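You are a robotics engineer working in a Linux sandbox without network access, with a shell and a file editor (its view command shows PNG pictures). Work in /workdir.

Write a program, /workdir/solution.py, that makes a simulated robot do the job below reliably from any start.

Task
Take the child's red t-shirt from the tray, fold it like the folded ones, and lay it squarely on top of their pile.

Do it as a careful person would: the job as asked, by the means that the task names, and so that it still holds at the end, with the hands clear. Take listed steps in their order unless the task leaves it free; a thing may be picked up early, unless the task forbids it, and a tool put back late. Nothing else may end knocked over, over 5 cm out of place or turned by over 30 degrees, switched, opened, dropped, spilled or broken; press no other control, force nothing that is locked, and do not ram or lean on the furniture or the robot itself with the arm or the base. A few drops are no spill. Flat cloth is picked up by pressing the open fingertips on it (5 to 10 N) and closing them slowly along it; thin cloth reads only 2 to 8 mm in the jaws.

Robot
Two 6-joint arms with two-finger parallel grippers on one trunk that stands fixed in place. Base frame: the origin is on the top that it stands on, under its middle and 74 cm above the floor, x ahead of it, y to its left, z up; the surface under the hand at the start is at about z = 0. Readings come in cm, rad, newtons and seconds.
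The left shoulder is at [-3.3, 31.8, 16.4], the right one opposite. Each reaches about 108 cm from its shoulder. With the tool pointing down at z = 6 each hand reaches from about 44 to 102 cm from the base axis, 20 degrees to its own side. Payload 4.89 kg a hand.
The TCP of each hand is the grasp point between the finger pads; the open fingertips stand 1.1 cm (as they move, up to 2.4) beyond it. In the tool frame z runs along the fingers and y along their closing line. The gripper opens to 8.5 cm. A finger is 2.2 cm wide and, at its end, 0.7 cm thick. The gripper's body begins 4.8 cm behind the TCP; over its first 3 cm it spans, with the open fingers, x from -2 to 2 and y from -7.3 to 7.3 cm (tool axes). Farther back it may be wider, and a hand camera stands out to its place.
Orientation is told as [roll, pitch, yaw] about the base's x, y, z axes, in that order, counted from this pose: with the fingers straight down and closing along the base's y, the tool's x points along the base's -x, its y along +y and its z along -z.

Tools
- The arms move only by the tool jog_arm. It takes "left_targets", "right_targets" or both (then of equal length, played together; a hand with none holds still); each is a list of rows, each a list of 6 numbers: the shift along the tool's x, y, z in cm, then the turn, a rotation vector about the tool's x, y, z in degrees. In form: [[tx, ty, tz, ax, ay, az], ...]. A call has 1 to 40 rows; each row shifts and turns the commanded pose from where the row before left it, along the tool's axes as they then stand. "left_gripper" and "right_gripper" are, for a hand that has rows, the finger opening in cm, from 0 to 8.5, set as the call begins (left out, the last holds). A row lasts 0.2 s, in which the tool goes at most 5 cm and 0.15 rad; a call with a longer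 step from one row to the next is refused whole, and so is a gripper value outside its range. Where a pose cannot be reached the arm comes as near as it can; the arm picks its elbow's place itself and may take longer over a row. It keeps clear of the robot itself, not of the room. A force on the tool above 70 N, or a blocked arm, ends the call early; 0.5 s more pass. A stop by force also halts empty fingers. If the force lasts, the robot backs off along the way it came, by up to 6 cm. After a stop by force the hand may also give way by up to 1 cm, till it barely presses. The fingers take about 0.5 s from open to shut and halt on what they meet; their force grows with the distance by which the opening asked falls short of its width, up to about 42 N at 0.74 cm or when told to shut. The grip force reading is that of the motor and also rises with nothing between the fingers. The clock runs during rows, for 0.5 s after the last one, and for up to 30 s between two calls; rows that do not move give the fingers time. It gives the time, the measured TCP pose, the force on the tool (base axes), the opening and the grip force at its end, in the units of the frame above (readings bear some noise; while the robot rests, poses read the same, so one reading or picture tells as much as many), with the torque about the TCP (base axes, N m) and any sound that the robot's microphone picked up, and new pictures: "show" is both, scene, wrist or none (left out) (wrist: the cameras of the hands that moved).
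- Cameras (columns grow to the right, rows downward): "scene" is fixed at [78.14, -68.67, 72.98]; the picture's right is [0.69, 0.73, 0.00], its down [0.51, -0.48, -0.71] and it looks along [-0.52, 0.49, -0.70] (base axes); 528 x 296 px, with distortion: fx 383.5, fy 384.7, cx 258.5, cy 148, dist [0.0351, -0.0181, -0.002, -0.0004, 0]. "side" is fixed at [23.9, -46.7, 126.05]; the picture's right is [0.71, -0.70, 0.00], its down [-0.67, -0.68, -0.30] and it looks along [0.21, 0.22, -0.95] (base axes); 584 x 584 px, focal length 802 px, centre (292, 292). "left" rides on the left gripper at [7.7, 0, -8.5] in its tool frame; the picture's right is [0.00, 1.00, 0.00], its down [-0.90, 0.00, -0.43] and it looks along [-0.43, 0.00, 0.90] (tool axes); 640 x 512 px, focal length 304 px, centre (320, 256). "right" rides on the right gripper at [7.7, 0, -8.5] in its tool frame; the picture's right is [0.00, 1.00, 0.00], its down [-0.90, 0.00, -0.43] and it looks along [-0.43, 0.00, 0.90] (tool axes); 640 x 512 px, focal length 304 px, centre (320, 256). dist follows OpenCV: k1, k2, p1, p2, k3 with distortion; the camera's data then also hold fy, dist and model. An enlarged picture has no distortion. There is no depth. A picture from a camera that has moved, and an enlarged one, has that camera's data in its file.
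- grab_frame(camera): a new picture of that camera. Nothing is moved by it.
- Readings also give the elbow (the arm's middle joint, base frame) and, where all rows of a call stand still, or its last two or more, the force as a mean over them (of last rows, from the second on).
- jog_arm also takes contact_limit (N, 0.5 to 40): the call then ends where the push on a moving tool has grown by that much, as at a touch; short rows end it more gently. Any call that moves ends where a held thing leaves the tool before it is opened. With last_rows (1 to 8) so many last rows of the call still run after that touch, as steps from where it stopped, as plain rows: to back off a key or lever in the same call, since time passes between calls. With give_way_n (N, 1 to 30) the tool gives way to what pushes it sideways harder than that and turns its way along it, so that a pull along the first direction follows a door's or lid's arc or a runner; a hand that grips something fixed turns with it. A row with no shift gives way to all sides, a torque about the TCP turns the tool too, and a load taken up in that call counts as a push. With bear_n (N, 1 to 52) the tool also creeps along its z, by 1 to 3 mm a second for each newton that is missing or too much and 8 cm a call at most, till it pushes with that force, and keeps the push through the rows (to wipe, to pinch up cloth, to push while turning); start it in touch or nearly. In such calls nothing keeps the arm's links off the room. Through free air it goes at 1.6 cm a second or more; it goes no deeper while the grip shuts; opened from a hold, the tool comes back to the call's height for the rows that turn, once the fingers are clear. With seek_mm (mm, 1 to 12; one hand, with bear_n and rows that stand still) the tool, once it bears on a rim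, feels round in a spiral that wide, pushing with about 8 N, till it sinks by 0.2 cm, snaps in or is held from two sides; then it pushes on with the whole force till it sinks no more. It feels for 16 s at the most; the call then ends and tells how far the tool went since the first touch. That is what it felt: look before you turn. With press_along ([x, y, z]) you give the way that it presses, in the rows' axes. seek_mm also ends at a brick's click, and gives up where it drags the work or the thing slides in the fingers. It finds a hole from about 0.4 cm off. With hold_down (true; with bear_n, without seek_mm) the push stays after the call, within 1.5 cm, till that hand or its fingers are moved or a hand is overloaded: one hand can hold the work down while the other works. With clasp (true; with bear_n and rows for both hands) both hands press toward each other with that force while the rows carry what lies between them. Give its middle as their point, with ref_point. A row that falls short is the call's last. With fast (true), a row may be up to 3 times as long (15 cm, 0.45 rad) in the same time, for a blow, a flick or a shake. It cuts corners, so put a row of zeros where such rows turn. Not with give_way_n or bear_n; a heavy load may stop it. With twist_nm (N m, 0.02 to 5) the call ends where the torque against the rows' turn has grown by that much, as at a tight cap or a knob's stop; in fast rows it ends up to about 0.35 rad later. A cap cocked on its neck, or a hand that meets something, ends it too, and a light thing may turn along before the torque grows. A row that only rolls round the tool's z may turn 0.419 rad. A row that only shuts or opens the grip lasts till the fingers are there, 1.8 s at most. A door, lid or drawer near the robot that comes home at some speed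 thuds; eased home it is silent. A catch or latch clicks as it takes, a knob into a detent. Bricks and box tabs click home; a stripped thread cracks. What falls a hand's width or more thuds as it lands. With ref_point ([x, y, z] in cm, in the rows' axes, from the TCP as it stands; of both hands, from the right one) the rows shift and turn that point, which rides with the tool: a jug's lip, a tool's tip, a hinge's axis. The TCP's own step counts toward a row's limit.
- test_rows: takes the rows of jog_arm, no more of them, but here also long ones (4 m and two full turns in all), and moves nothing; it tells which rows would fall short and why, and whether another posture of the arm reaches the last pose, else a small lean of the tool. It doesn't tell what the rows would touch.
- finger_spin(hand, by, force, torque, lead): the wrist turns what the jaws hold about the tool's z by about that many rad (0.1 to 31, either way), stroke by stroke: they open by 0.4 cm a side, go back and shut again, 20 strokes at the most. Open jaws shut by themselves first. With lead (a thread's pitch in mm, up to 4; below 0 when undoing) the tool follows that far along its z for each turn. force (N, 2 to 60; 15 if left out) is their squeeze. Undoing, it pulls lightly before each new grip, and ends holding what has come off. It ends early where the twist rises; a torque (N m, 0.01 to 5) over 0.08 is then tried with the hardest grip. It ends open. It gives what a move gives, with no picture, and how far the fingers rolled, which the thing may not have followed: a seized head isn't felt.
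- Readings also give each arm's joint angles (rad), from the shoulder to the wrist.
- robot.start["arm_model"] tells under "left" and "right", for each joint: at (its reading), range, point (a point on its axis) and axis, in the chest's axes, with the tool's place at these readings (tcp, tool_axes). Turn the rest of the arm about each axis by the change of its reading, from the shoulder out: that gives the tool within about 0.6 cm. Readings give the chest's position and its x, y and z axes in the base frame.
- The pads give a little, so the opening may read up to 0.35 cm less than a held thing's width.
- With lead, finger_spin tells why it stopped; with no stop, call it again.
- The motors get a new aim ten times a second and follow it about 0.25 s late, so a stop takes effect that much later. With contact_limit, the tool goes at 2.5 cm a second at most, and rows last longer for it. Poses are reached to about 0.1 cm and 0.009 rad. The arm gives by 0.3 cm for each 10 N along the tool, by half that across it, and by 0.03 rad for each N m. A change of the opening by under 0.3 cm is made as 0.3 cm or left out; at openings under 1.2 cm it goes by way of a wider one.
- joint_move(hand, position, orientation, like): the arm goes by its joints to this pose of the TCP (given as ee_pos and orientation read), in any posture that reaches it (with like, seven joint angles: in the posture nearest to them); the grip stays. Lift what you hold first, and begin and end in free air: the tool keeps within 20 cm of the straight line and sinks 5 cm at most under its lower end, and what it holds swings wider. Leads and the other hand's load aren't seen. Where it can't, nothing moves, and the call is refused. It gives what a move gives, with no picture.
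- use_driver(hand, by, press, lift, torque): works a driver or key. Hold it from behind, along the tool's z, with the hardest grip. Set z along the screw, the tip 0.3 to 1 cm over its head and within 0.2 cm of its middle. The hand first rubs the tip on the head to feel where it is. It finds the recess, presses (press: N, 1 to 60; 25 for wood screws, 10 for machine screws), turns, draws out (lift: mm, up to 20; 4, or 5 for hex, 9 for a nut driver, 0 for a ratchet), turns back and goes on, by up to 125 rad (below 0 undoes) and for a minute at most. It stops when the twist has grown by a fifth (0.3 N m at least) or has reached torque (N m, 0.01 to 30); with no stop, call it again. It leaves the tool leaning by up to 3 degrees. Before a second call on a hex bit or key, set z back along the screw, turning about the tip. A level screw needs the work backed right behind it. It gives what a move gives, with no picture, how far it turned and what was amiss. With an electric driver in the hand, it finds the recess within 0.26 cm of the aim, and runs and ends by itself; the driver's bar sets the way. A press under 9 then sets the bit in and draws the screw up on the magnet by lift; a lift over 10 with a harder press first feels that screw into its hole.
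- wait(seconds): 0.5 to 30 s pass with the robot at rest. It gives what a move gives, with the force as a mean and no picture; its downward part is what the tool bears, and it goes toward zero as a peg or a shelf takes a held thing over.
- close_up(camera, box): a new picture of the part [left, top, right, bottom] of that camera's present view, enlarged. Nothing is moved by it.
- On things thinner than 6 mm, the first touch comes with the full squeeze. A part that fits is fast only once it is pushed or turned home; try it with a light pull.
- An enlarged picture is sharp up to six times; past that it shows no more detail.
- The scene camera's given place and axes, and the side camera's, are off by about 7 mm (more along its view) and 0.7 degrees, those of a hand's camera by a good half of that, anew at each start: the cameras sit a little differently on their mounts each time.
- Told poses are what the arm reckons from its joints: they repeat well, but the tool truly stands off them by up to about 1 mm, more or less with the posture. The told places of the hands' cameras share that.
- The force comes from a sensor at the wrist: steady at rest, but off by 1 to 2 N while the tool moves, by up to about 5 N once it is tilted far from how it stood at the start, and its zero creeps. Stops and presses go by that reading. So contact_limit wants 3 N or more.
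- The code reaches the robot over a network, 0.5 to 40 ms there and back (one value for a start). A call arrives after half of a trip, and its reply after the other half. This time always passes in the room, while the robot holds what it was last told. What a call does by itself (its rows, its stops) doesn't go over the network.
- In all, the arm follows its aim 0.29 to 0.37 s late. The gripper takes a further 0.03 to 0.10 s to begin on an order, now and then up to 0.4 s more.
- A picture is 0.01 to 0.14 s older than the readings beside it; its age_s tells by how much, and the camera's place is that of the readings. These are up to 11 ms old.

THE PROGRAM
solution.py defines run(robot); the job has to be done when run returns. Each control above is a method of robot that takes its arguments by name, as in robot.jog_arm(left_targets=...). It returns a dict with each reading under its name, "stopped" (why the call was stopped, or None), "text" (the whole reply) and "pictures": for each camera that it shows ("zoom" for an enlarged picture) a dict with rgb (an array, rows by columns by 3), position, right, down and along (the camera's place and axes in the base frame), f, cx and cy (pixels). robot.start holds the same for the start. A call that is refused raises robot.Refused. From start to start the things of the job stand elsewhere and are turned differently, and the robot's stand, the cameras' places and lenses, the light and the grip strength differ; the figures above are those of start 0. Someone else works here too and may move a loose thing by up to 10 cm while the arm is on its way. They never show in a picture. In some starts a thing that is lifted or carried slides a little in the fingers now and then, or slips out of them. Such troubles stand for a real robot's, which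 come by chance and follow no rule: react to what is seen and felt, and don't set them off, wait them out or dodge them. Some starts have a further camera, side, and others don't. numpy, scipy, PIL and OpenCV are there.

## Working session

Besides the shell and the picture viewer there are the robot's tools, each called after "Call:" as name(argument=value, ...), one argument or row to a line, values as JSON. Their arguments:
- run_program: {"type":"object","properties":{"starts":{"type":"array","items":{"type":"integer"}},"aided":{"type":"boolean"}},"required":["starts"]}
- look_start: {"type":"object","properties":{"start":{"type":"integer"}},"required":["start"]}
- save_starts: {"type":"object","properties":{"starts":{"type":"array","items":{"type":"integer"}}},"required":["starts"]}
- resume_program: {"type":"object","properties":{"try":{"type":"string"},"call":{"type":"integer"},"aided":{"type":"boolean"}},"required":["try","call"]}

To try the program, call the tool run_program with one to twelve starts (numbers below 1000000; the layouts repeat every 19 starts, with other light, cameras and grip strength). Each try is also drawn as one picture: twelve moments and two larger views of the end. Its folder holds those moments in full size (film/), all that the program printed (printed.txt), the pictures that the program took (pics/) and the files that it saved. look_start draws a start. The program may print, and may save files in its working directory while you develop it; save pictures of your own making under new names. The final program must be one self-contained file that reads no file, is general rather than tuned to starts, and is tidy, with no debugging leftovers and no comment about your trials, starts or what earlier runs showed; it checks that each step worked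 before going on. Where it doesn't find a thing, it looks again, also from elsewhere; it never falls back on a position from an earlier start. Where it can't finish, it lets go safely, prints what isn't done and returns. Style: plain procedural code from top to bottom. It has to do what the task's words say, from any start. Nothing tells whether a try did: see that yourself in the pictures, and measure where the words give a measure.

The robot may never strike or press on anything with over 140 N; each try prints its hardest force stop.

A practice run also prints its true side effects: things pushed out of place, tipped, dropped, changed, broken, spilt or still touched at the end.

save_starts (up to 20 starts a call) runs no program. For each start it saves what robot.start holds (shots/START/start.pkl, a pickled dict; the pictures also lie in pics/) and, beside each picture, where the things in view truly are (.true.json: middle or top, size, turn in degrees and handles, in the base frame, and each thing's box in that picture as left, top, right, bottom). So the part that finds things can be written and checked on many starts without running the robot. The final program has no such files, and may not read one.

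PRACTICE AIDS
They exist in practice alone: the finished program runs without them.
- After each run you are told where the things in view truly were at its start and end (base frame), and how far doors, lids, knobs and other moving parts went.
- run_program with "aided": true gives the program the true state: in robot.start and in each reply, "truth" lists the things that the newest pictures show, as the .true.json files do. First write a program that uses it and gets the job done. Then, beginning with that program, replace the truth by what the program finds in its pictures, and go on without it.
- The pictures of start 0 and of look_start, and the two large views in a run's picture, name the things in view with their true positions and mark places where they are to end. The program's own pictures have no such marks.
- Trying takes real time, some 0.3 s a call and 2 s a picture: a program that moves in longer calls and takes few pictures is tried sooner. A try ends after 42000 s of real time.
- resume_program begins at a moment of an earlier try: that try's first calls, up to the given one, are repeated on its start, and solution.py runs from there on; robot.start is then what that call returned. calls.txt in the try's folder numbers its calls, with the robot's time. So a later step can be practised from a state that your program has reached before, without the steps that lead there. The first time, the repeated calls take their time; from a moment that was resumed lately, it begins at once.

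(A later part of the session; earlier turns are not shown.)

View /tmp/m_scene.png

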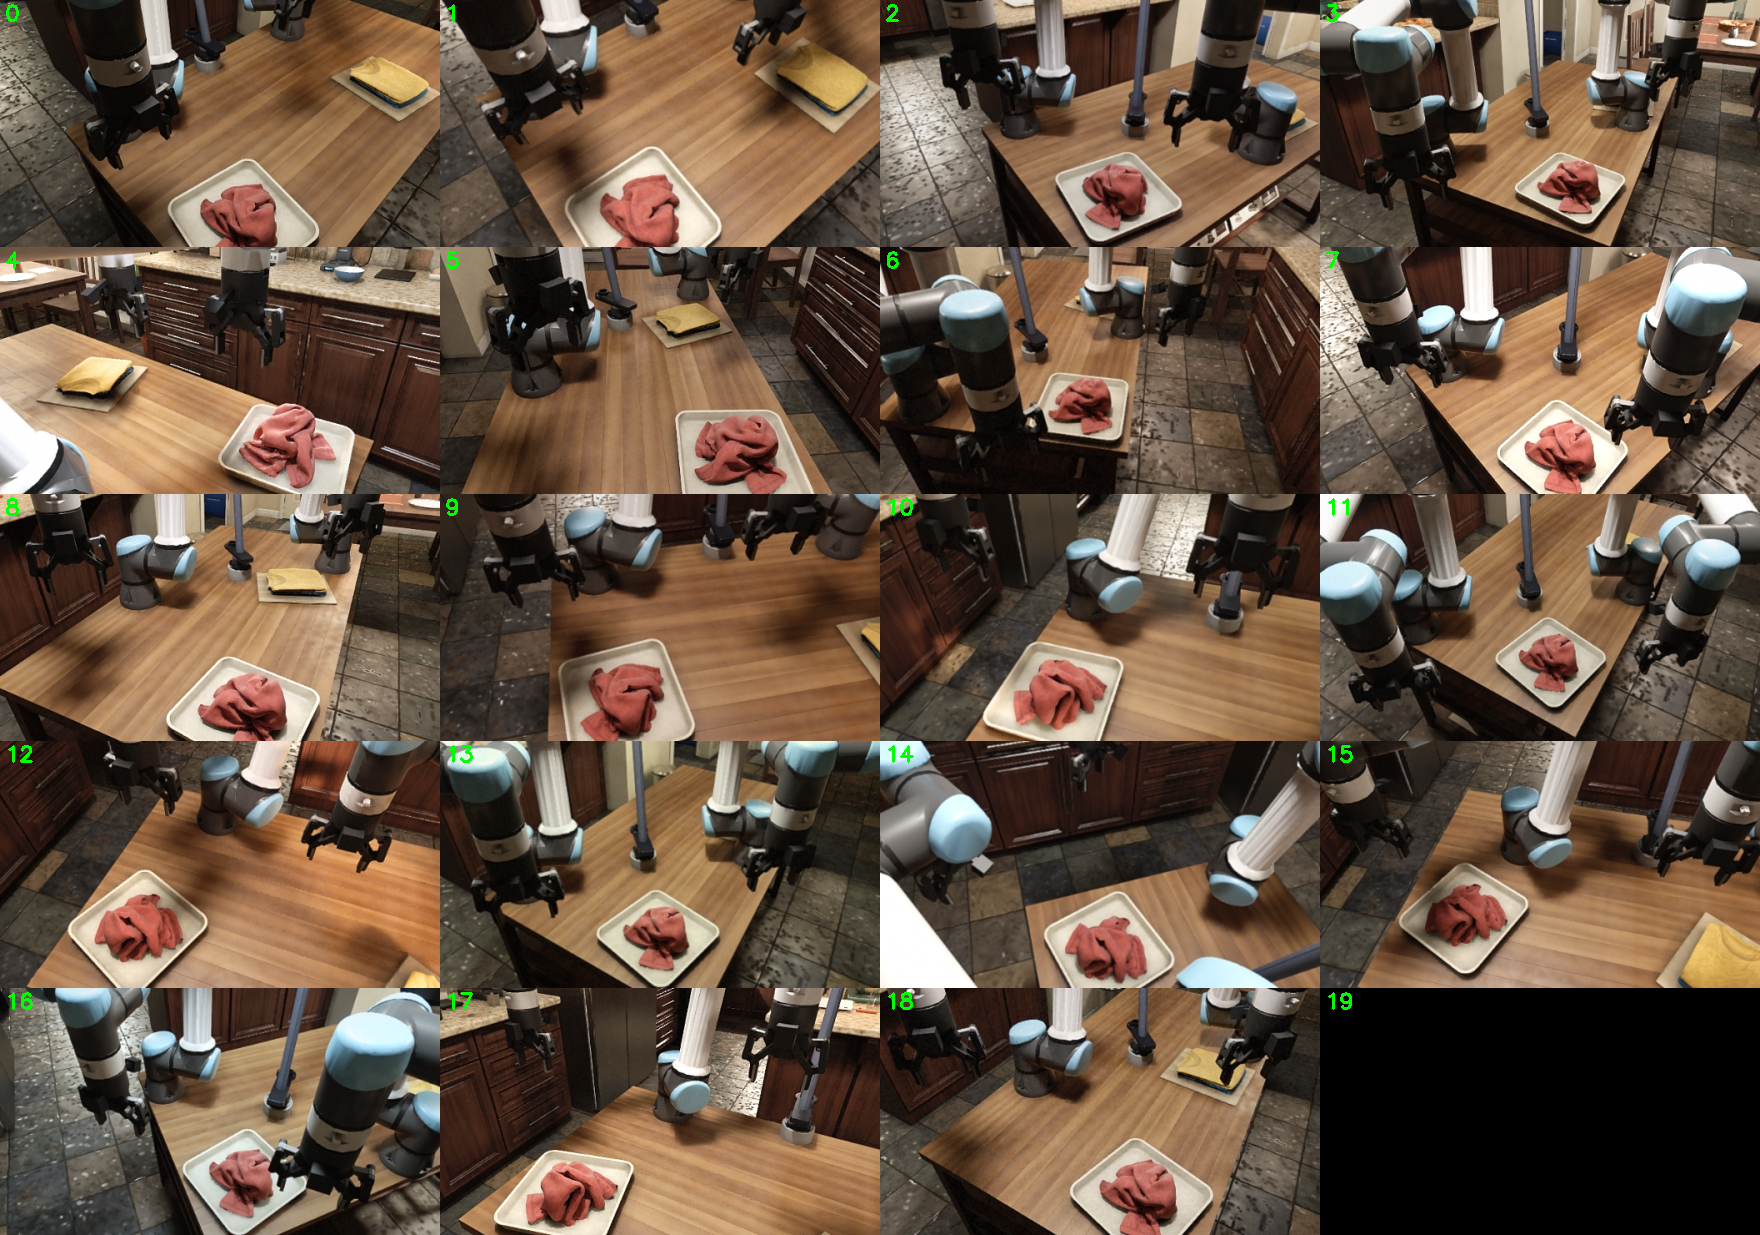

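View /tmp/m_left.png

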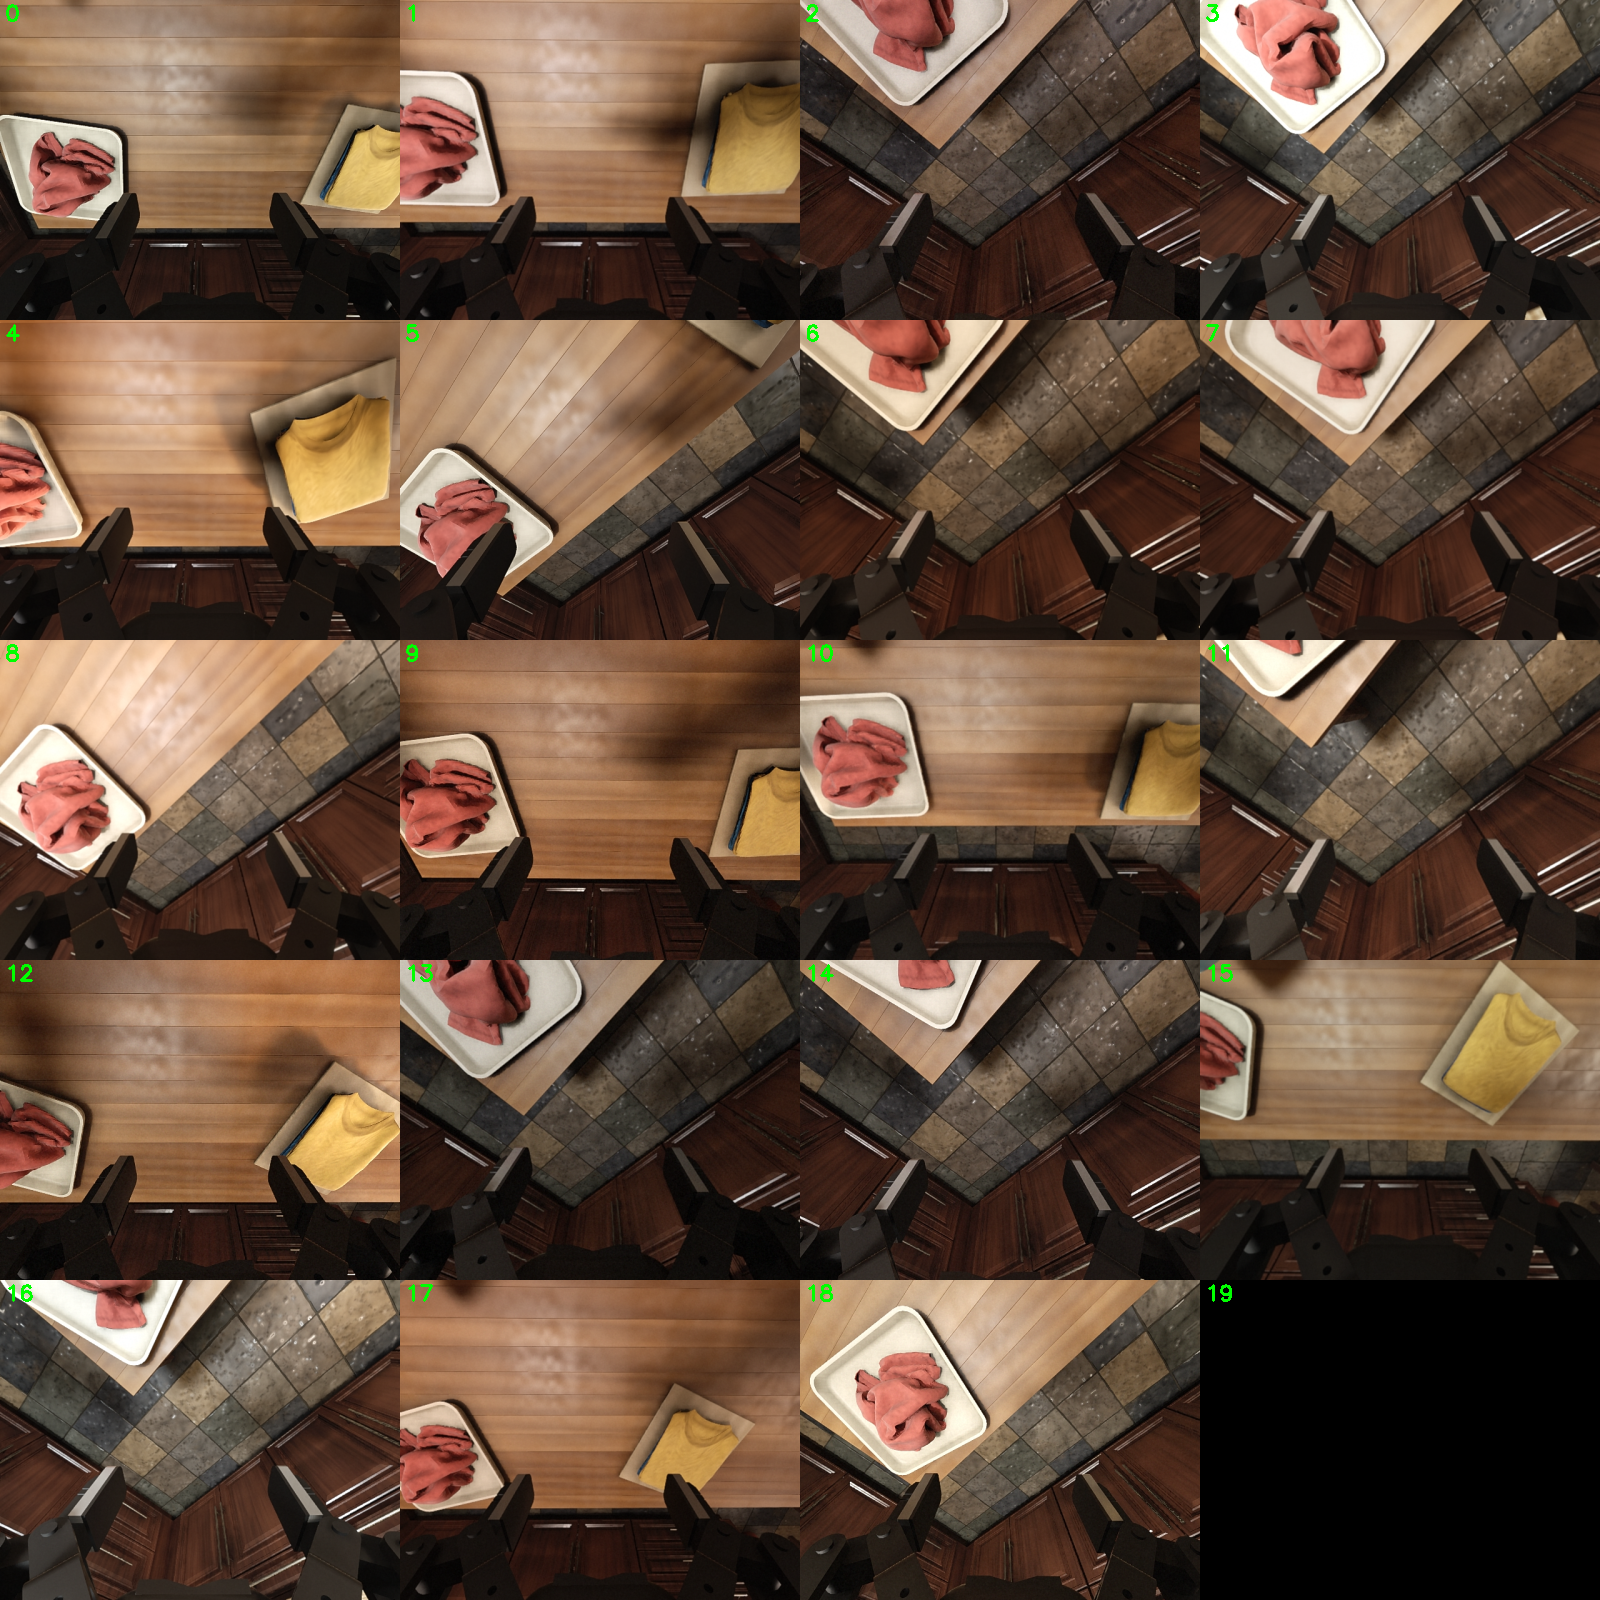

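View /tmp/m_side.png

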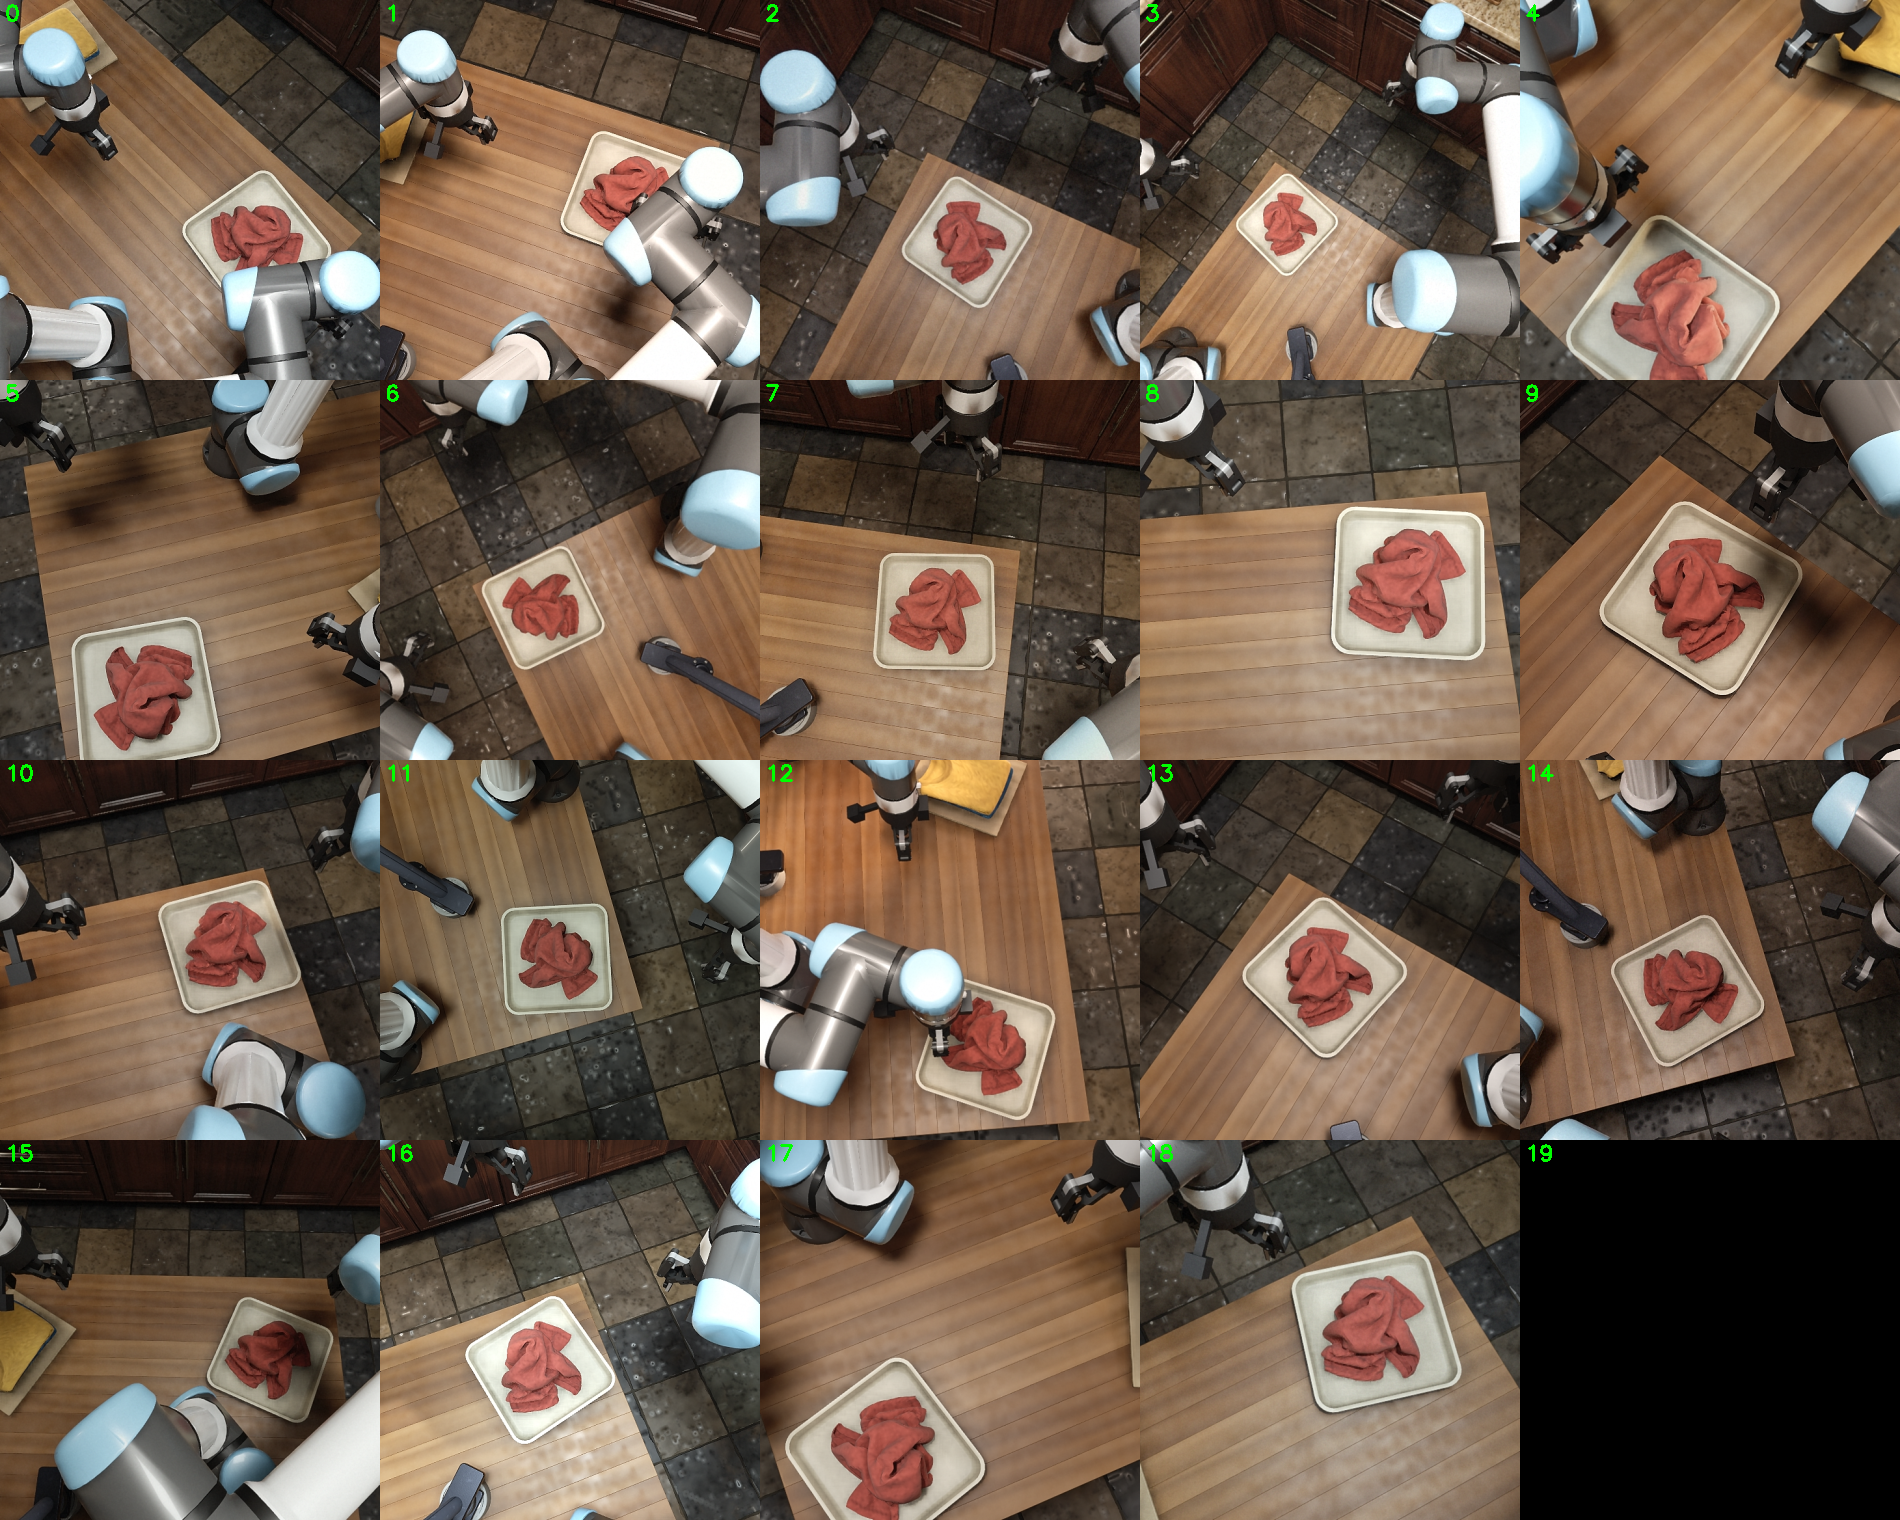

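View /tmp/m_ortho.png

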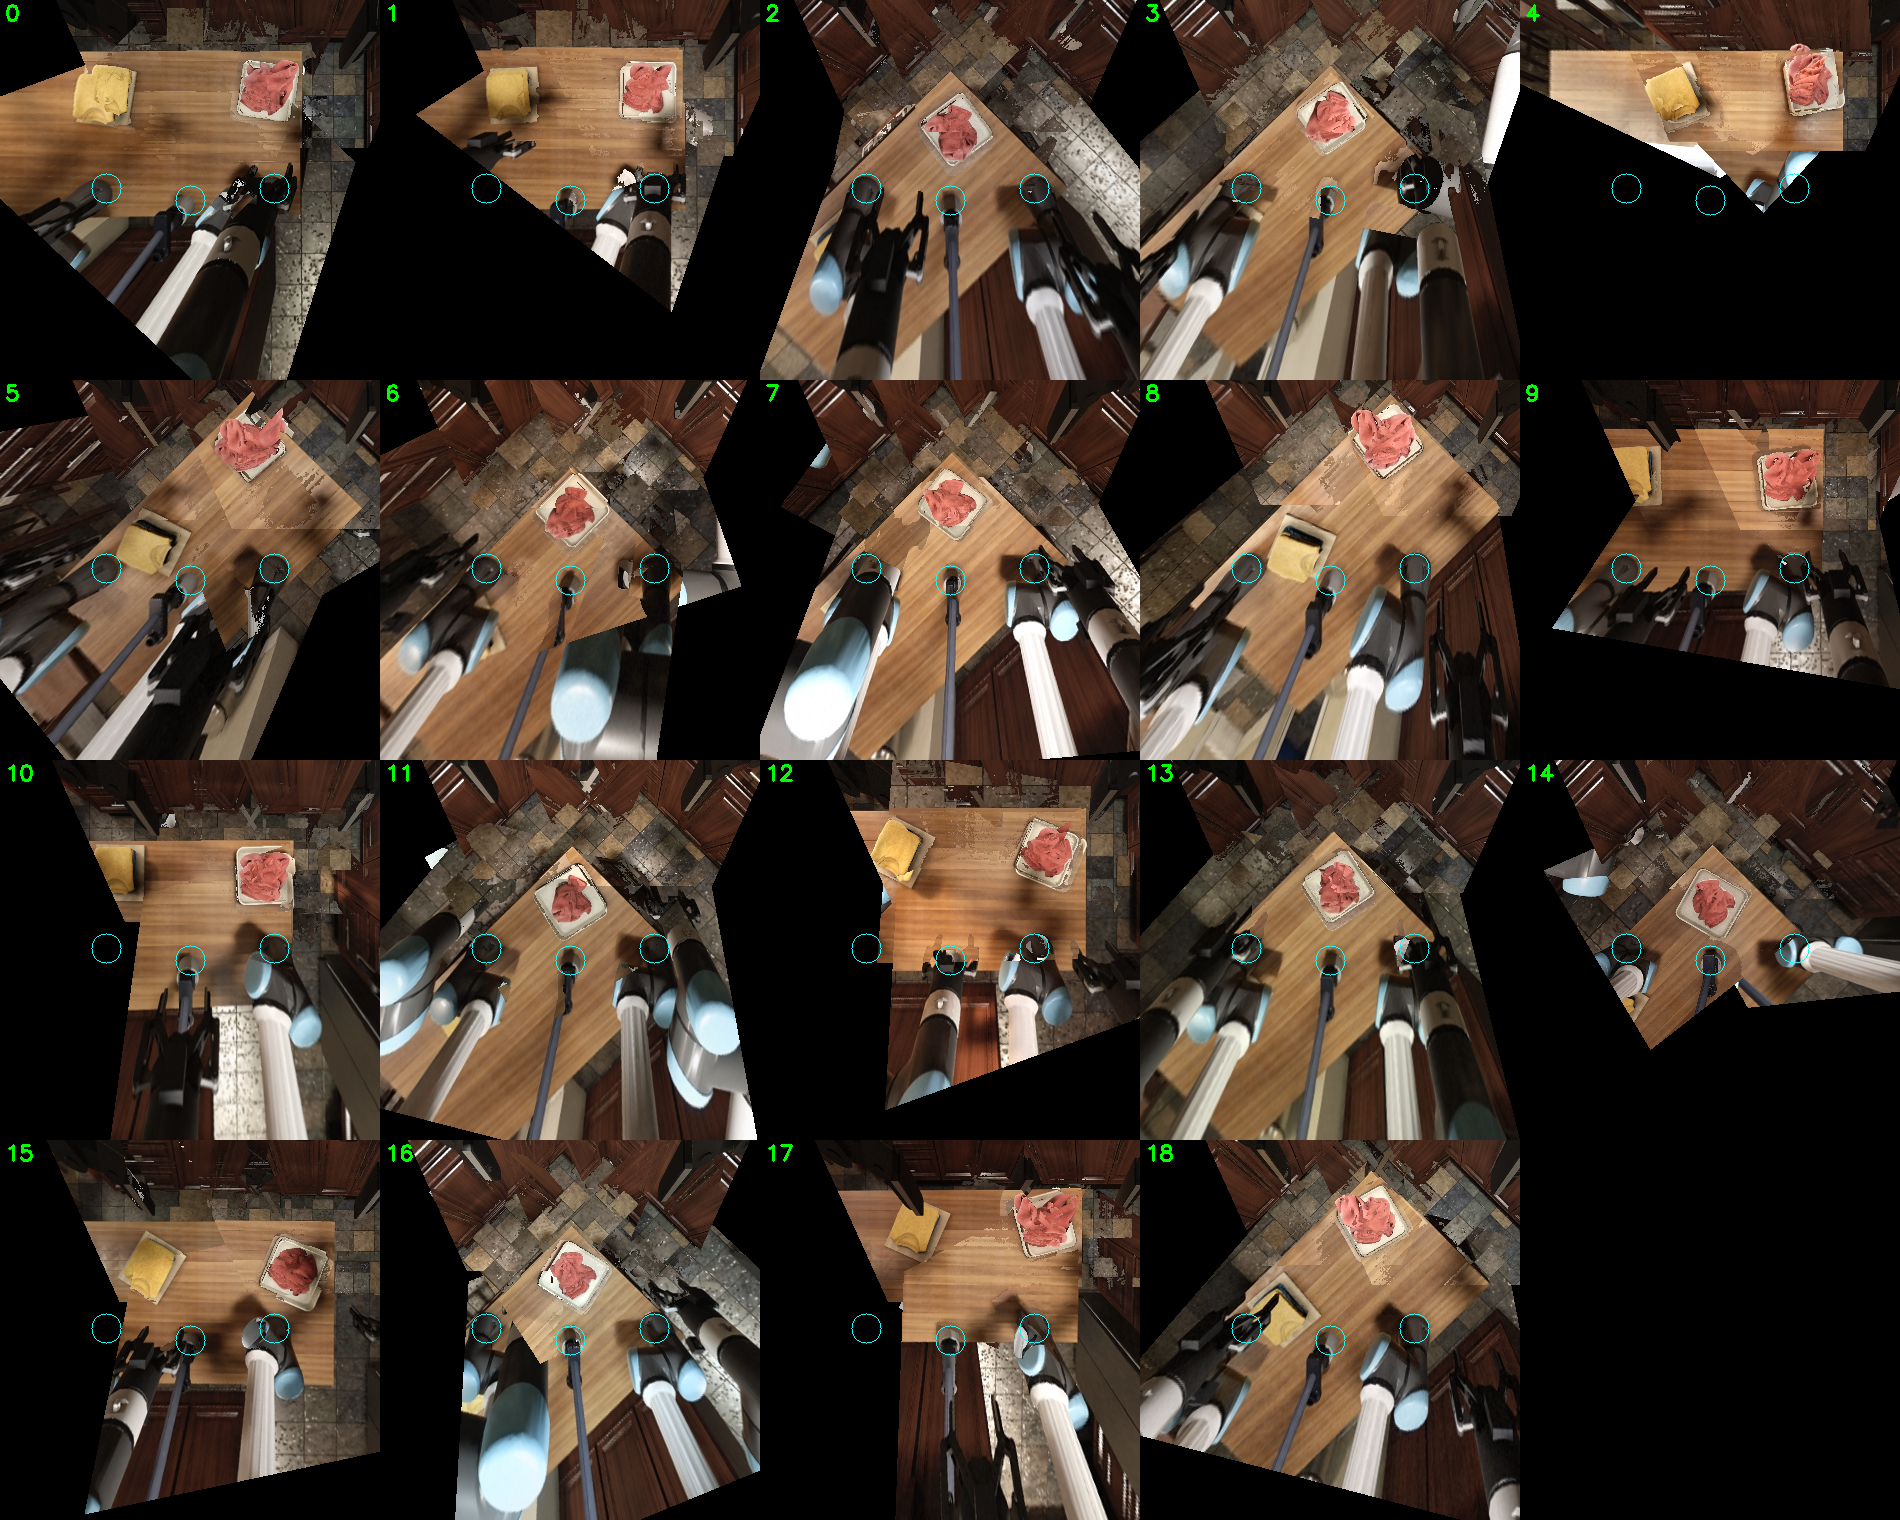

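```bash
cd /workdir; cat > solution.py <<'E'
import time, os, sys, numpy as np
def run(robot):
    print(sys.version, os.cpu_count())
    print({k:v for k,v in robot.start.items() if k=='truth'})
    t=time.time()
    r=robot.jog_arm(left_targets=[[0,0,-2,0,0,0]]*10,right_targets=[[0,0,-2,0,0,0]]*10)
    print(time.time()-t, r['text']); t=time.time()
    print(r.keys())
    r=robot.grab_frame(camera='left')
    print(time.time()-t, r['text'], r.keys()); t=time.time()
    r=robot.close_up(camera='left',box=[0,100,300,400])
    print(time.time()-t, r['text'], {k:(v if k!='rgb' else v.shape) for k,v in r['pictures']['zoom'].items()}); t=time.time()
    r=robot.test_rows(left_targets=[[60,0,0,0,0,0],[0,30,0,0,0,0]])
    print(time.time()-t, r['text'], r.keys()); t=time.time()
    r=robot.wait(seconds=5)
    print(time.time()-t, r['text']); t=time.time()
E
```

```text
(no output)
```

Call:
run_program(
  starts=[0,2],
  aided=true,
)

```text
start 0: the program ran to its end; ended at 8 s after 5 calls; force stops 0; side effects: none; picture: runs/002_start0/film.png
truly, at the start (base frame, cm): small red t-shirt middle [54.9, -38.4, 3.9], its own corners (two of the hem, then the upper outer ends) [[59.6, -38.5, 0.7], [55.6, -37.2, 0.5], [51.5, -30.5, 0.5], [55.4, -48.7, 0.5]], the middle of its top edge [49.5, -38.9, 1.1], 20% lying open; wash tray middle [54.5, -38.9, 1.6], turned 81.0 degrees
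truly, at the end (base frame, cm): small red t-shirt middle [54.9, -38.4, 3.9], its own corners (two of the hem, then the upper outer ends) [[59.6, -38.5, 0.7], [55.6, -37.2, 0.5], [51.5, -30.5, 0.5], [55.4, -48.7, 0.5]], the middle of its top edge [49.5, -38.9, 1.1], 20% lying open
t_elbow: [16.1, 31.91, 56.38]
right_ee_pos: [44.57, -54.48, 52.95]
right_orientation: [0.0, -0.002, 0.0]
right_force: [-0.3, -0.3, -0.6]
right_wrist_torque: [0.05, -0.04, -0.02]
right_opening: 8.5
right_finger_force: 0.1
right_joint angles: [-0.649, -0.148, 0.0, 1.222, 1.075, 1.571, -0.649]
right_elbow: [1.39, -37.71, 58.4]
left joints allow a turn about the tool's z of: [3.665, -2.269]
right joints allow a turn about the tool's z of: [3.665, -2.269]
chest position: [0.02, 0.01, 16.4]
chest axes: [[1.0, 0.0, 0.0], [0.0, 1.0, 0.0], [0.0, 0.0, 1.0]]
dict_keys(['stopped', 'text', 'time_s', 'left_ee_pos', 'left_orientation', 'left_force', 'left_wrist_torque', 'left_opening', 'left_finger_force', 'left_joint angles', 'left_elbow', 'right_ee_pos', 'right_orientation', 'right_force', 'right_wrist_torque', 'right_opening', 'right_finger_force', 'right_joint angles', 'right_elbow', "left joints allow a turn about the tool's z of", "right joints allow a turn about the tool's z of", 'chest position', 'chest axes', 'truth', 'pictures'])
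0.5489377975463867 taken dict_keys(['stopped', 'text', 'taken', 'truth', 'pictures'])
0.4195261001586914 1.71 times; it has an f, cx and cy of its own {'position': array([30.65, -5.66, 63.7 ]), 'right': array([1.e-04, 1.e+00, 6.e-04]), 'down': array([ 9.030e-01, -3.000e-04,  4.297e-01]), 'along': array([ 4.297e-01,  5.000e-04, -9.030e-01]), 'f': 518.5, 'cx': 546.1, 'cy': 266.2, 'age_s': 0.031, 'rgb': (512, 640, 3)}
0.20130634307861328 left hand would fall short: row 1, 2 (row 1: the arm would meet the robot's body; short by 14.0 cm and 0.0 rad; another posture of the arm reaches the last pose) dict_keys(['stopped', 'text', 'left hand would fall short', 'truth', 'pictures'])
4.187774896621704 time_s: 8.3
left_ee_pos: [38.39, -5.66, 55.18]
left_orientation: [0.0, 0.0, 0.0]
left_force: [0.3, -0.1, -0.7]
left_mean force: [0.45, -0.03, -0.63]
left_wrist_torque: [0.01, 0.04, -0.03]
left_opening: 8.5
left_finger_force: 0.1
left_joint angles: [0.738, 0.342, 0.0, 0.602, 0.944, 1.571, 0.74]
left_elbow: [16.1, 31.91, 56.38]
right_ee_pos: [44.57, -54.47, 52.95]
right_orientation: [0.0, -0.002, 0.0]
right_force: [0.0, -0.1, -0.8]
right_mean force: [-0.05, -0.34, -0.67]
right_wrist_torque: [0.02, 0.0, -0.01]
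right_opening: 8.5
right_finger_force: 0.0
right_joint angles: [-0.649, -0.147, 0.0, 1.22, 1.075, 1.571, -0.649]
right_elbow: [1.49, -37.7, 58.4]
chest position: [0.02, 0.01, 16.4]
chest axes: [[1.0, 0.0, 0.0], [0.0, 1.0, 0.0], [0.0, 0.0, 1.0]]

start 2: the program ran to its end; ended at 8 s after 5 calls; force stops 0; side effects: none; picture: runs/002_start2/film.png
truly, at the start (base frame, cm): small red t-shirt middle [35.9, -2.0, 3.9], its own corners (two of the hem, then the upper outer ends) [[39.2, 1.2, 0.7], [35.5, -0.7, 0.5], [27.9, 1.0, 0.5], [43.6, -9.0, 0.5]], the middle of its top edge [32.4, -6.4, 1.1], 21% lying open; wash tray middle [36.0, -2.8, 1.6], turned 127.0 degrees
truly, at the end (base frame, cm): small red t-shirt middle [35.9, -2.0, 3.9], its own corners (two of the hem, then the upper outer ends) [[39.2, 1.2, 0.7], [35.5, -0.7, 0.5], [27.9, 1.0, 0.5], [43.6, -9.0, 0.5]], the middle of its top edge [32.4, -6.4, 1.1], 21% lying open
ht_orientation: [0.0, 0.0, 0.0]
right_force: [0.2, -0.1, -0.2]
right_wrist_torque: [0.03, 0.03, 0.0]
right_opening: 8.53
right_finger_force: 0.1
right_joint angles: [0.059, 0.164, 0.0, 0.782, 0.946, 1.571, 0.059]
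right_elbow: [12.91, -40.89, 58.31]
left joints allow a turn about the tool's z of: [3.316, -2.618]
right joints allow a turn about the tool's z of: [2.967, -2.967]
chest position: [0.01, -0.0, 16.39]
chest axes: [[1.0, 0.0, 0.0], [0.0, 1.0, 0.0], [0.0, 0.0, 1.0]]
dict_keys(['stopped', 'text', 'time_s', 'left_ee_pos', 'left_orientation', 'left_force', 'left_wrist_torque', 'left_opening', 'left_finger_force', 'left_joint angles', 'left_elbow', 'right_ee_pos', 'right_orientation', 'right_force', 'right_wrist_torque', 'right_opening', 'right_finger_force', 'right_joint angles', 'right_elbow', "left joints allow a turn about the tool's z of", "right joints allow a turn about the tool's z of", 'chest position', 'chest axes', 'truth', 'pictures'])
0.882481575012207 taken dict_keys(['stopped', 'text', 'taken', 'truth', 'pictures'])
0.8587501049041748 1.71 times; it has an f, cx and cy of its own {'position': array([46.53, 13.87, 62.34]), 'right': array([0.0022, 1.    , 0.    ]), 'down': array([ 0.9015, -0.002 ,  0.4327]), 'along': array([ 4.327e-01, -9.000e-04, -9.015e-01]), 'f': 518.5, 'cx': 546.1, 'cy': 266.2, 'age_s': 0.022, 'rgb': (512, 640, 3)}
0.0914463996887207 left hand would fall short: row 2 (row 2: the arm can't take that pose from this posture; short by 8.1 cm and 0.0 rad; no clear posture reaches the last pose from here; it does with the tool turned by [-0.262, 0.0, 0.0] rad about the base axes) dict_keys(['stopped', 'text', 'left hand would fall short', 'truth', 'pictures'])
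4.12141752243042 time_s: 8.4
left_ee_pos: [54.28, 13.85, 53.83]
left_orientation: [0.0, -0.002, -0.002]
left_force: [0.3, 0.5, -0.5]
left_mean force: [0.21, 0.3, -0.41]
left_wrist_torque: [-0.06, 0.03, -0.01]
left_opening: 8.53
left_finger_force: 0.2
left_joint angles: [0.286, 0.258, 0.0, 0.761, 1.021, 1.571, 0.284]
left_elbow: [16.2, 38.3, 57.5]
right_ee_pos: [53.86, -25.72, 57.05]
right_orientation: [0.0, 0.0, 0.0]
right_force: [-0.1, -0.2, -0.5]
right_mean force: [0.06, -0.1, -0.24]
right_wrist_torque: [0.04, -0.02, -0.01]
right_opening: 8.53
right_finger_force: 0.1
right_joint angles: [0.059, 0.164, 0.0, 0.782, 0.946, 1.571, 0.059]
right_elbow: [12.91, -40.89, 58.31]
chest position: [0.01, -0.0, 16.39]
chest axes: [[1.0, 0.0, 0.0], [0.0, 1.0, 0.0], [0.0, 0.0, 1.0]]
```

```bash
cd /workdir; ls -R runs/002_start2; head -c 1500 runs/002_start2/printed.txt; cat runs/002_start2/calls.txt
```

```text
runs/002_start2:
calls.txt
film
film.png
pics
printed.txt
solution.py

runs/002_start2/film:
00_0s.png
01_0s.png
02_0s.png
03_8s.png
04_8s.png
05_8s.png
06_8s.png
07_8s.png
08_8s.png
09_8s.png
10_8s.png
11_8s.png

runs/002_start2/pics:
000_left.json
000_left.png
000_right.json
000_right.png
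000_scene.json
000_scene.png
000_side.json
000_side.png
002_left.json
002_left.png
003_zoom.json
003_zoom.png
3.13.15 (main, Aug  5 2026, 12:25:43) [GCC 15.3.0] 2
{'truth': [{'name': 'small red t-shirt', 'centre': [35.9, -2.0, 3.9], 'corners': [[30.8, -12.2, 0.5], [45.6, -8.1, 0.6], [41.2, 5.2, 0.6], [25.2, 2.7, 1.5]], 'top_z': 12.2, 'own_corners': [[39.2, 1.2, 0.7], [35.5, -0.7, 0.5], [27.9, 1.0, 0.5], [43.6, -9.0, 0.5]], 'lies_open': 0.21, 'neck': [32.4, -6.4, 1.1]}, {'name': 'wash tray', 'centre': [36.0, -2.8, 1.6], 'size': [26.5, 26.5, 3.2], 'yaw': 127.0, 'tilt': 0, 'foot_top_z': [0.0, 3.2]}]}
2.3953189849853516 time_s: 2.8
left_ee_pos: [54.28, 13.85, 53.81]
left_orientation: [0.0, -0.004, -0.002]
left_force: [0.0, 0.4, -0.6]
left_wrist_torque: [-0.03, 0.0, -0.01]
left_opening: 8.53
left_finger_force: 0.1
left_joint angles: [0.286, 0.257, 0.0, 0.764, 1.023, 1.571, 0.284]
left_elbow: [16.1, 38.32, 57.51]
right_ee_pos: [53.85, -25.72, 57.06]
right_orientation: [0.0, 0.0, 0.0]
right_force: [0.2, -0.1, -0.2]
right_wrist_torque: [0.03, 0.03, 0.0]
right_opening: 8.53
right_finger_force: 0.1
right_joint angles: [0.059, 0.164, 0.0, 0.782, 0.946, 1.571, 0.059]
right_elbow: [12.91, -40.89, 58.31]
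left joints allow a turn about the tool's z of: [3.316, -2.618]
right joints allow a turn about the tool's z of: [2.967, -2.967]
chest position: [0.01, -0.0, 16.39]
chest axes: [[1.0, 0.0, 0.0], [0.0, 1.0, 0.0], [0.0, 0.0, 1.0]]
dict_keys(['stopped', 'text', 'time_s', 'left_ee_pos', 'left_orientation', 'left_force', 'left_wrist_torque', 'left_opening', 'left_finger_force', 'left_joint angles', 'le1 2.8 s jog_arm
2 2.8 s grab_frame
3 2.9 s close_up
4 2.9 s test_rows
5 8.4 s wait
```

View /workdir/runs/002_start2/film.png

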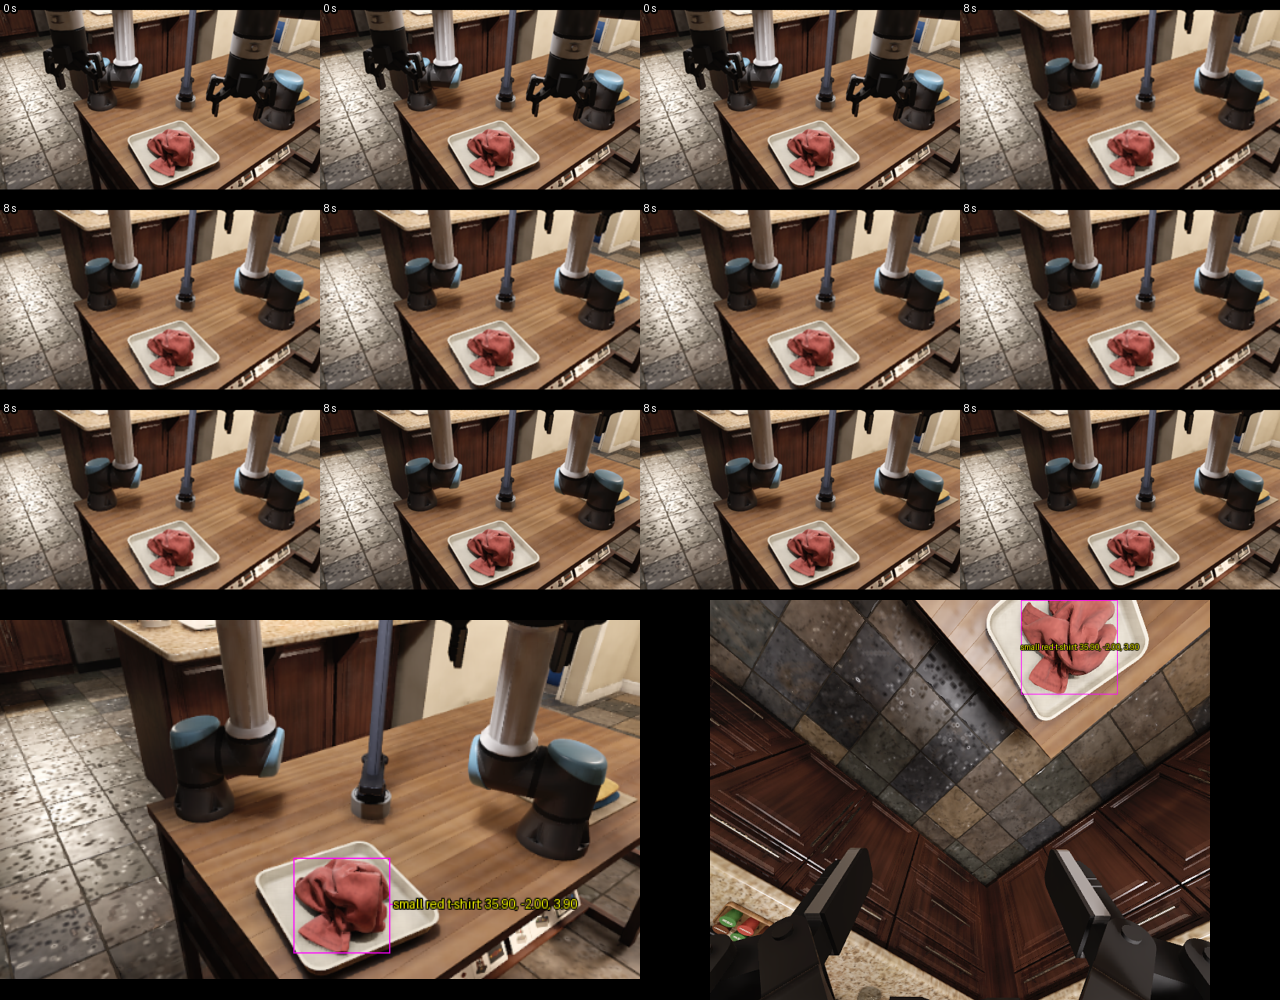

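```bash
mkdir -p /workdir/dev && cd /workdir && cat > dev/lib0.py <<'E'
import numpy as np, cv2, time, pickle
from scipy.spatial.transform import Rotation as Rot
R0=np.diag([-1.,1,-1])
S={}
def init(robot):
    S['robot']=robot; S['r']=robot.start
def note(r):
    if 'left_ee_pos' in r: S['r']=r
    return r
def pose(h):
    r=S['r']; return np.array(r[h+'_ee_pos'],float), Rot.from_euler('xyz',r[h+'_orientation']).as_matrix()@R0
def rpy(R): return Rot.from_matrix(R@R0.T).as_euler('xyz').tolist()
def down(yaw=0,pitch=0,roll=0):
    return Rot.from_euler('xyz',[roll,pitch,yaw],degrees=True).as_matrix()@R0
def camdown(yaw): return down(yaw,25.4)
def rows_of(h,poses):
    p,R=pose(h); out=[]
    for q,Q in poses:
        out.append(np.r_[R.T@(q-p),np.degrees(Rot.from_matrix(R.T@Q).as_rotvec())].tolist()); p,R=q,Q
    return out
def line(a,b,n):
    w=Rot.from_matrix(a[1].T@b[1]).as_rotvec()
    return [(a[0]+(b[0]-a[0])*k/n,a[1]@Rot.from_rotvec(w*k/n).as_matrix()) for k in range(1,n+1)]
def need(a,b,step):
    return max(1,int(np.ceil(max(np.linalg.norm(b[0]-a[0])/step,Rot.from_matrix(a[1].T@b[1]).magnitude()/.145))))
def go(step=4.5,grip=None,**kw):
    ways={h:kw.pop(h) for h in ('left','right') if h in kw}
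    ways={h:(w if isinstance(w,list) else [w]) for h,w in ways.items()}
    cur={h:pose(h) for h in ways}; P={h:[] for h in ways}
    for i in range(len(next(iter(ways.values())))):
        nxt={h:(np.array(w[i][0],float),cur[h][1] if w[i][1] is None else w[i][1]) for h,w in ways.items()}
        n=max(need(cur[h],nxt[h],step) for h in ways)
        for h in ways: P[h]+=line(cur[h],nxt[h],n)
        cur=nxt
    return play(P,grip,**kw)
def play(P,grip=None,**kw):
    rows={h:rows_of(h,p) for h,p in P.items()}
    n=len(next(iter(rows.values())))
    for i in range(0,n,40):
        a={h+'_targets':r[i:i+40] for h,r in rows.items()}
        if grip is not None: a.update({h+'_gripper':grip for h in rows})
        r=note(S['robot'].jog_arm(**a,**kw))
        if r['stopped']: print('stopped',r['stopped']); break
    for h in P:
        e=np.linalg.norm(pose(h)[0]-P[h][-1][0])
        if e>1 and not kw.get('contact_limit'): print('short',h,round(e,1),[l for l in r['text'].split('\n') if 'short' in l])
    return r
def jm(h,p,R,like=None):
    a=dict(like=list(like)) if like is not None else {}
    try: return note(S['robot'].joint_move(hand=h,position=list(map(float,p)),orientation=rpy(R),**a))
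    except S['robot'].Refused as e: print('refused',h,p,e)
def grab(c):
    r=S['robot'].grab_frame(camera=c); S['truth']=r.get('truth'); return r['pictures'][c]
def arc(h,az,rad,z,rel=None,pitch=0,n=None):
    b=np.array([6,42 if h=='left' else -42,0.]); p,R=pose(h); d=p-b
    a0=np.degrees(np.arctan2(d[1],d[0])); r0=np.hypot(*d[:2])
    e=Rot.from_matrix(R@R0.T).as_euler('xyz',degrees=True)
    rel0=(e[2]-a0+180)%360-180
    rel=rel0 if rel is None else rel
    n=n or max(2,int(abs(az-a0)/10))
    out=[]
    for k in range(1,n+1):
        t=k/n; a=a0+(az-a0)*t; r=r0+(rad-r0)*t
        out.append((b+[r*np.cos(np.radians(a)),r*np.sin(np.radians(a)),p[2]+(z-p[2])*t],down(a+rel0+(rel-rel0)*t,e[1]+(pitch-e[1])*t)))
    return out
E
cat > solution.py <<'E'
import sys; sys.path.insert(0,'/workdir/dev')
from lib0 import *
def run(robot):
    init(robot)
    go(left=((55,30,45),down(0)),right=((60,-25,45),down(0)))
    go(right=((60,-25,50),down(0,70)))
    grab('right')
    go(right=((60,-25,70),down(0,110)))
    grab('right')
    go(right=((60,-25,45),down(0,0)))
    for az in (50,100,145):
        go(left=arc('left',az,45,45,rel=0,pitch=25))
        grab('left'); print(az,S['r']['left_joint angles'],S['truth'][1:])
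    grab('scene')
E
```

```text
(no output)
```

Call:
run_program(
  starts=[2],
  aided=true,
)

```text
start 2: the program ran to its end; ended at 16 s after 13 calls; force stops 0; side effects: none; picture: runs/003_start2/film.png
truly, at the start (base frame, cm): small red t-shirt middle [35.9, -2.0, 3.9], its own corners (two of the hem, then the upper outer ends) [[39.2, 1.2, 0.7], [35.5, -0.7, 0.5], [27.9, 1.0, 0.5], [43.6, -9.0, 0.5]], the middle of its top edge [32.4, -6.4, 1.1], 21% lying open; wash tray middle [36.0, -2.8, 1.6], turned 127.0 degrees
truly, at the end (base frame, cm): small red t-shirt middle [35.9, -2.0, 3.9], its own corners (two of the hem, then the upper outer ends) [[39.2, 1.2, 0.7], [35.5, -0.7, 0.5], [27.9, 1.0, 0.5], [43.6, -9.0, 0.5]], the middle of its top edge [32.4, -6.4, 1.1], 21% lying open
short right 2.8 ['right hand out of reach, approached as far as the arm can: row 5 (row 5: joint 3 at its end (1 is at the shoulder); short by 0.6 cm and 0.122 rad)']
short right 22.8 ['right hand out of reach, approached as far as the arm can: row 1 (row 1: joint 3 at its end (1 is at the shoulder); short by 2.3 cm and 0.14 rad)']
50 [-1.121, 0.175, 0.0, 1.063, 0.81, 1.67, -0.225] []
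100 [-1.986, 0.175, 0.0, 1.059, 0.813, 1.676, -0.218] []
145 [-2.779, 0.173, 0.0, 1.07, 0.82, 1.669, -0.23] []
```

```bash
cd /workdir; cat > dev/mont.py <<'E'
#!/usr/bin/env python3
import sys,cv2,numpy as np,glob,os
# usage: mont.py cols width files...
cols=int(sys.argv[1]); w=int(sys.argv[2]); fs=sys.argv[3:]
ims=[]
for f in fs:
    im=cv2.imread(f); s=w/im.shape[1]; im=cv2.resize(im,None,fx=s,fy=s,interpolation=cv2.INTER_AREA if s<1 else cv2.INTER_CUBIC)[:, :w]
    t=f.replace('runs/','').replace('/pics','').replace('.png','').replace('_start','s').replace('/workdir/','')
    cv2.putText(im,t[-34:],(3,14),0,.45,(0,0,0),3);cv2.putText(im,t[-34:],(3,14),0,.45,(0,255,0),1); ims.append(im)
rows=[]
for i in range(0,len(ims),cols):
    r=ims[i:i+cols]; h=max(x.shape[0] for x in r); o=np.zeros((h,w*cols,3),np.uint8)
    for j,x in enumerate(r): o[:x.shape[0],j*w:j*w+x.shape[1]]=x
    rows.append(o)
cv2.imwrite('/tmp/m.png',np.vstack(rows))
E
chmod +x dev/mont.py; dev/mont.py 3 560 $(ls runs/003_start2/pics/*.png | grep -v 000_)
```

```text
(no output)
```

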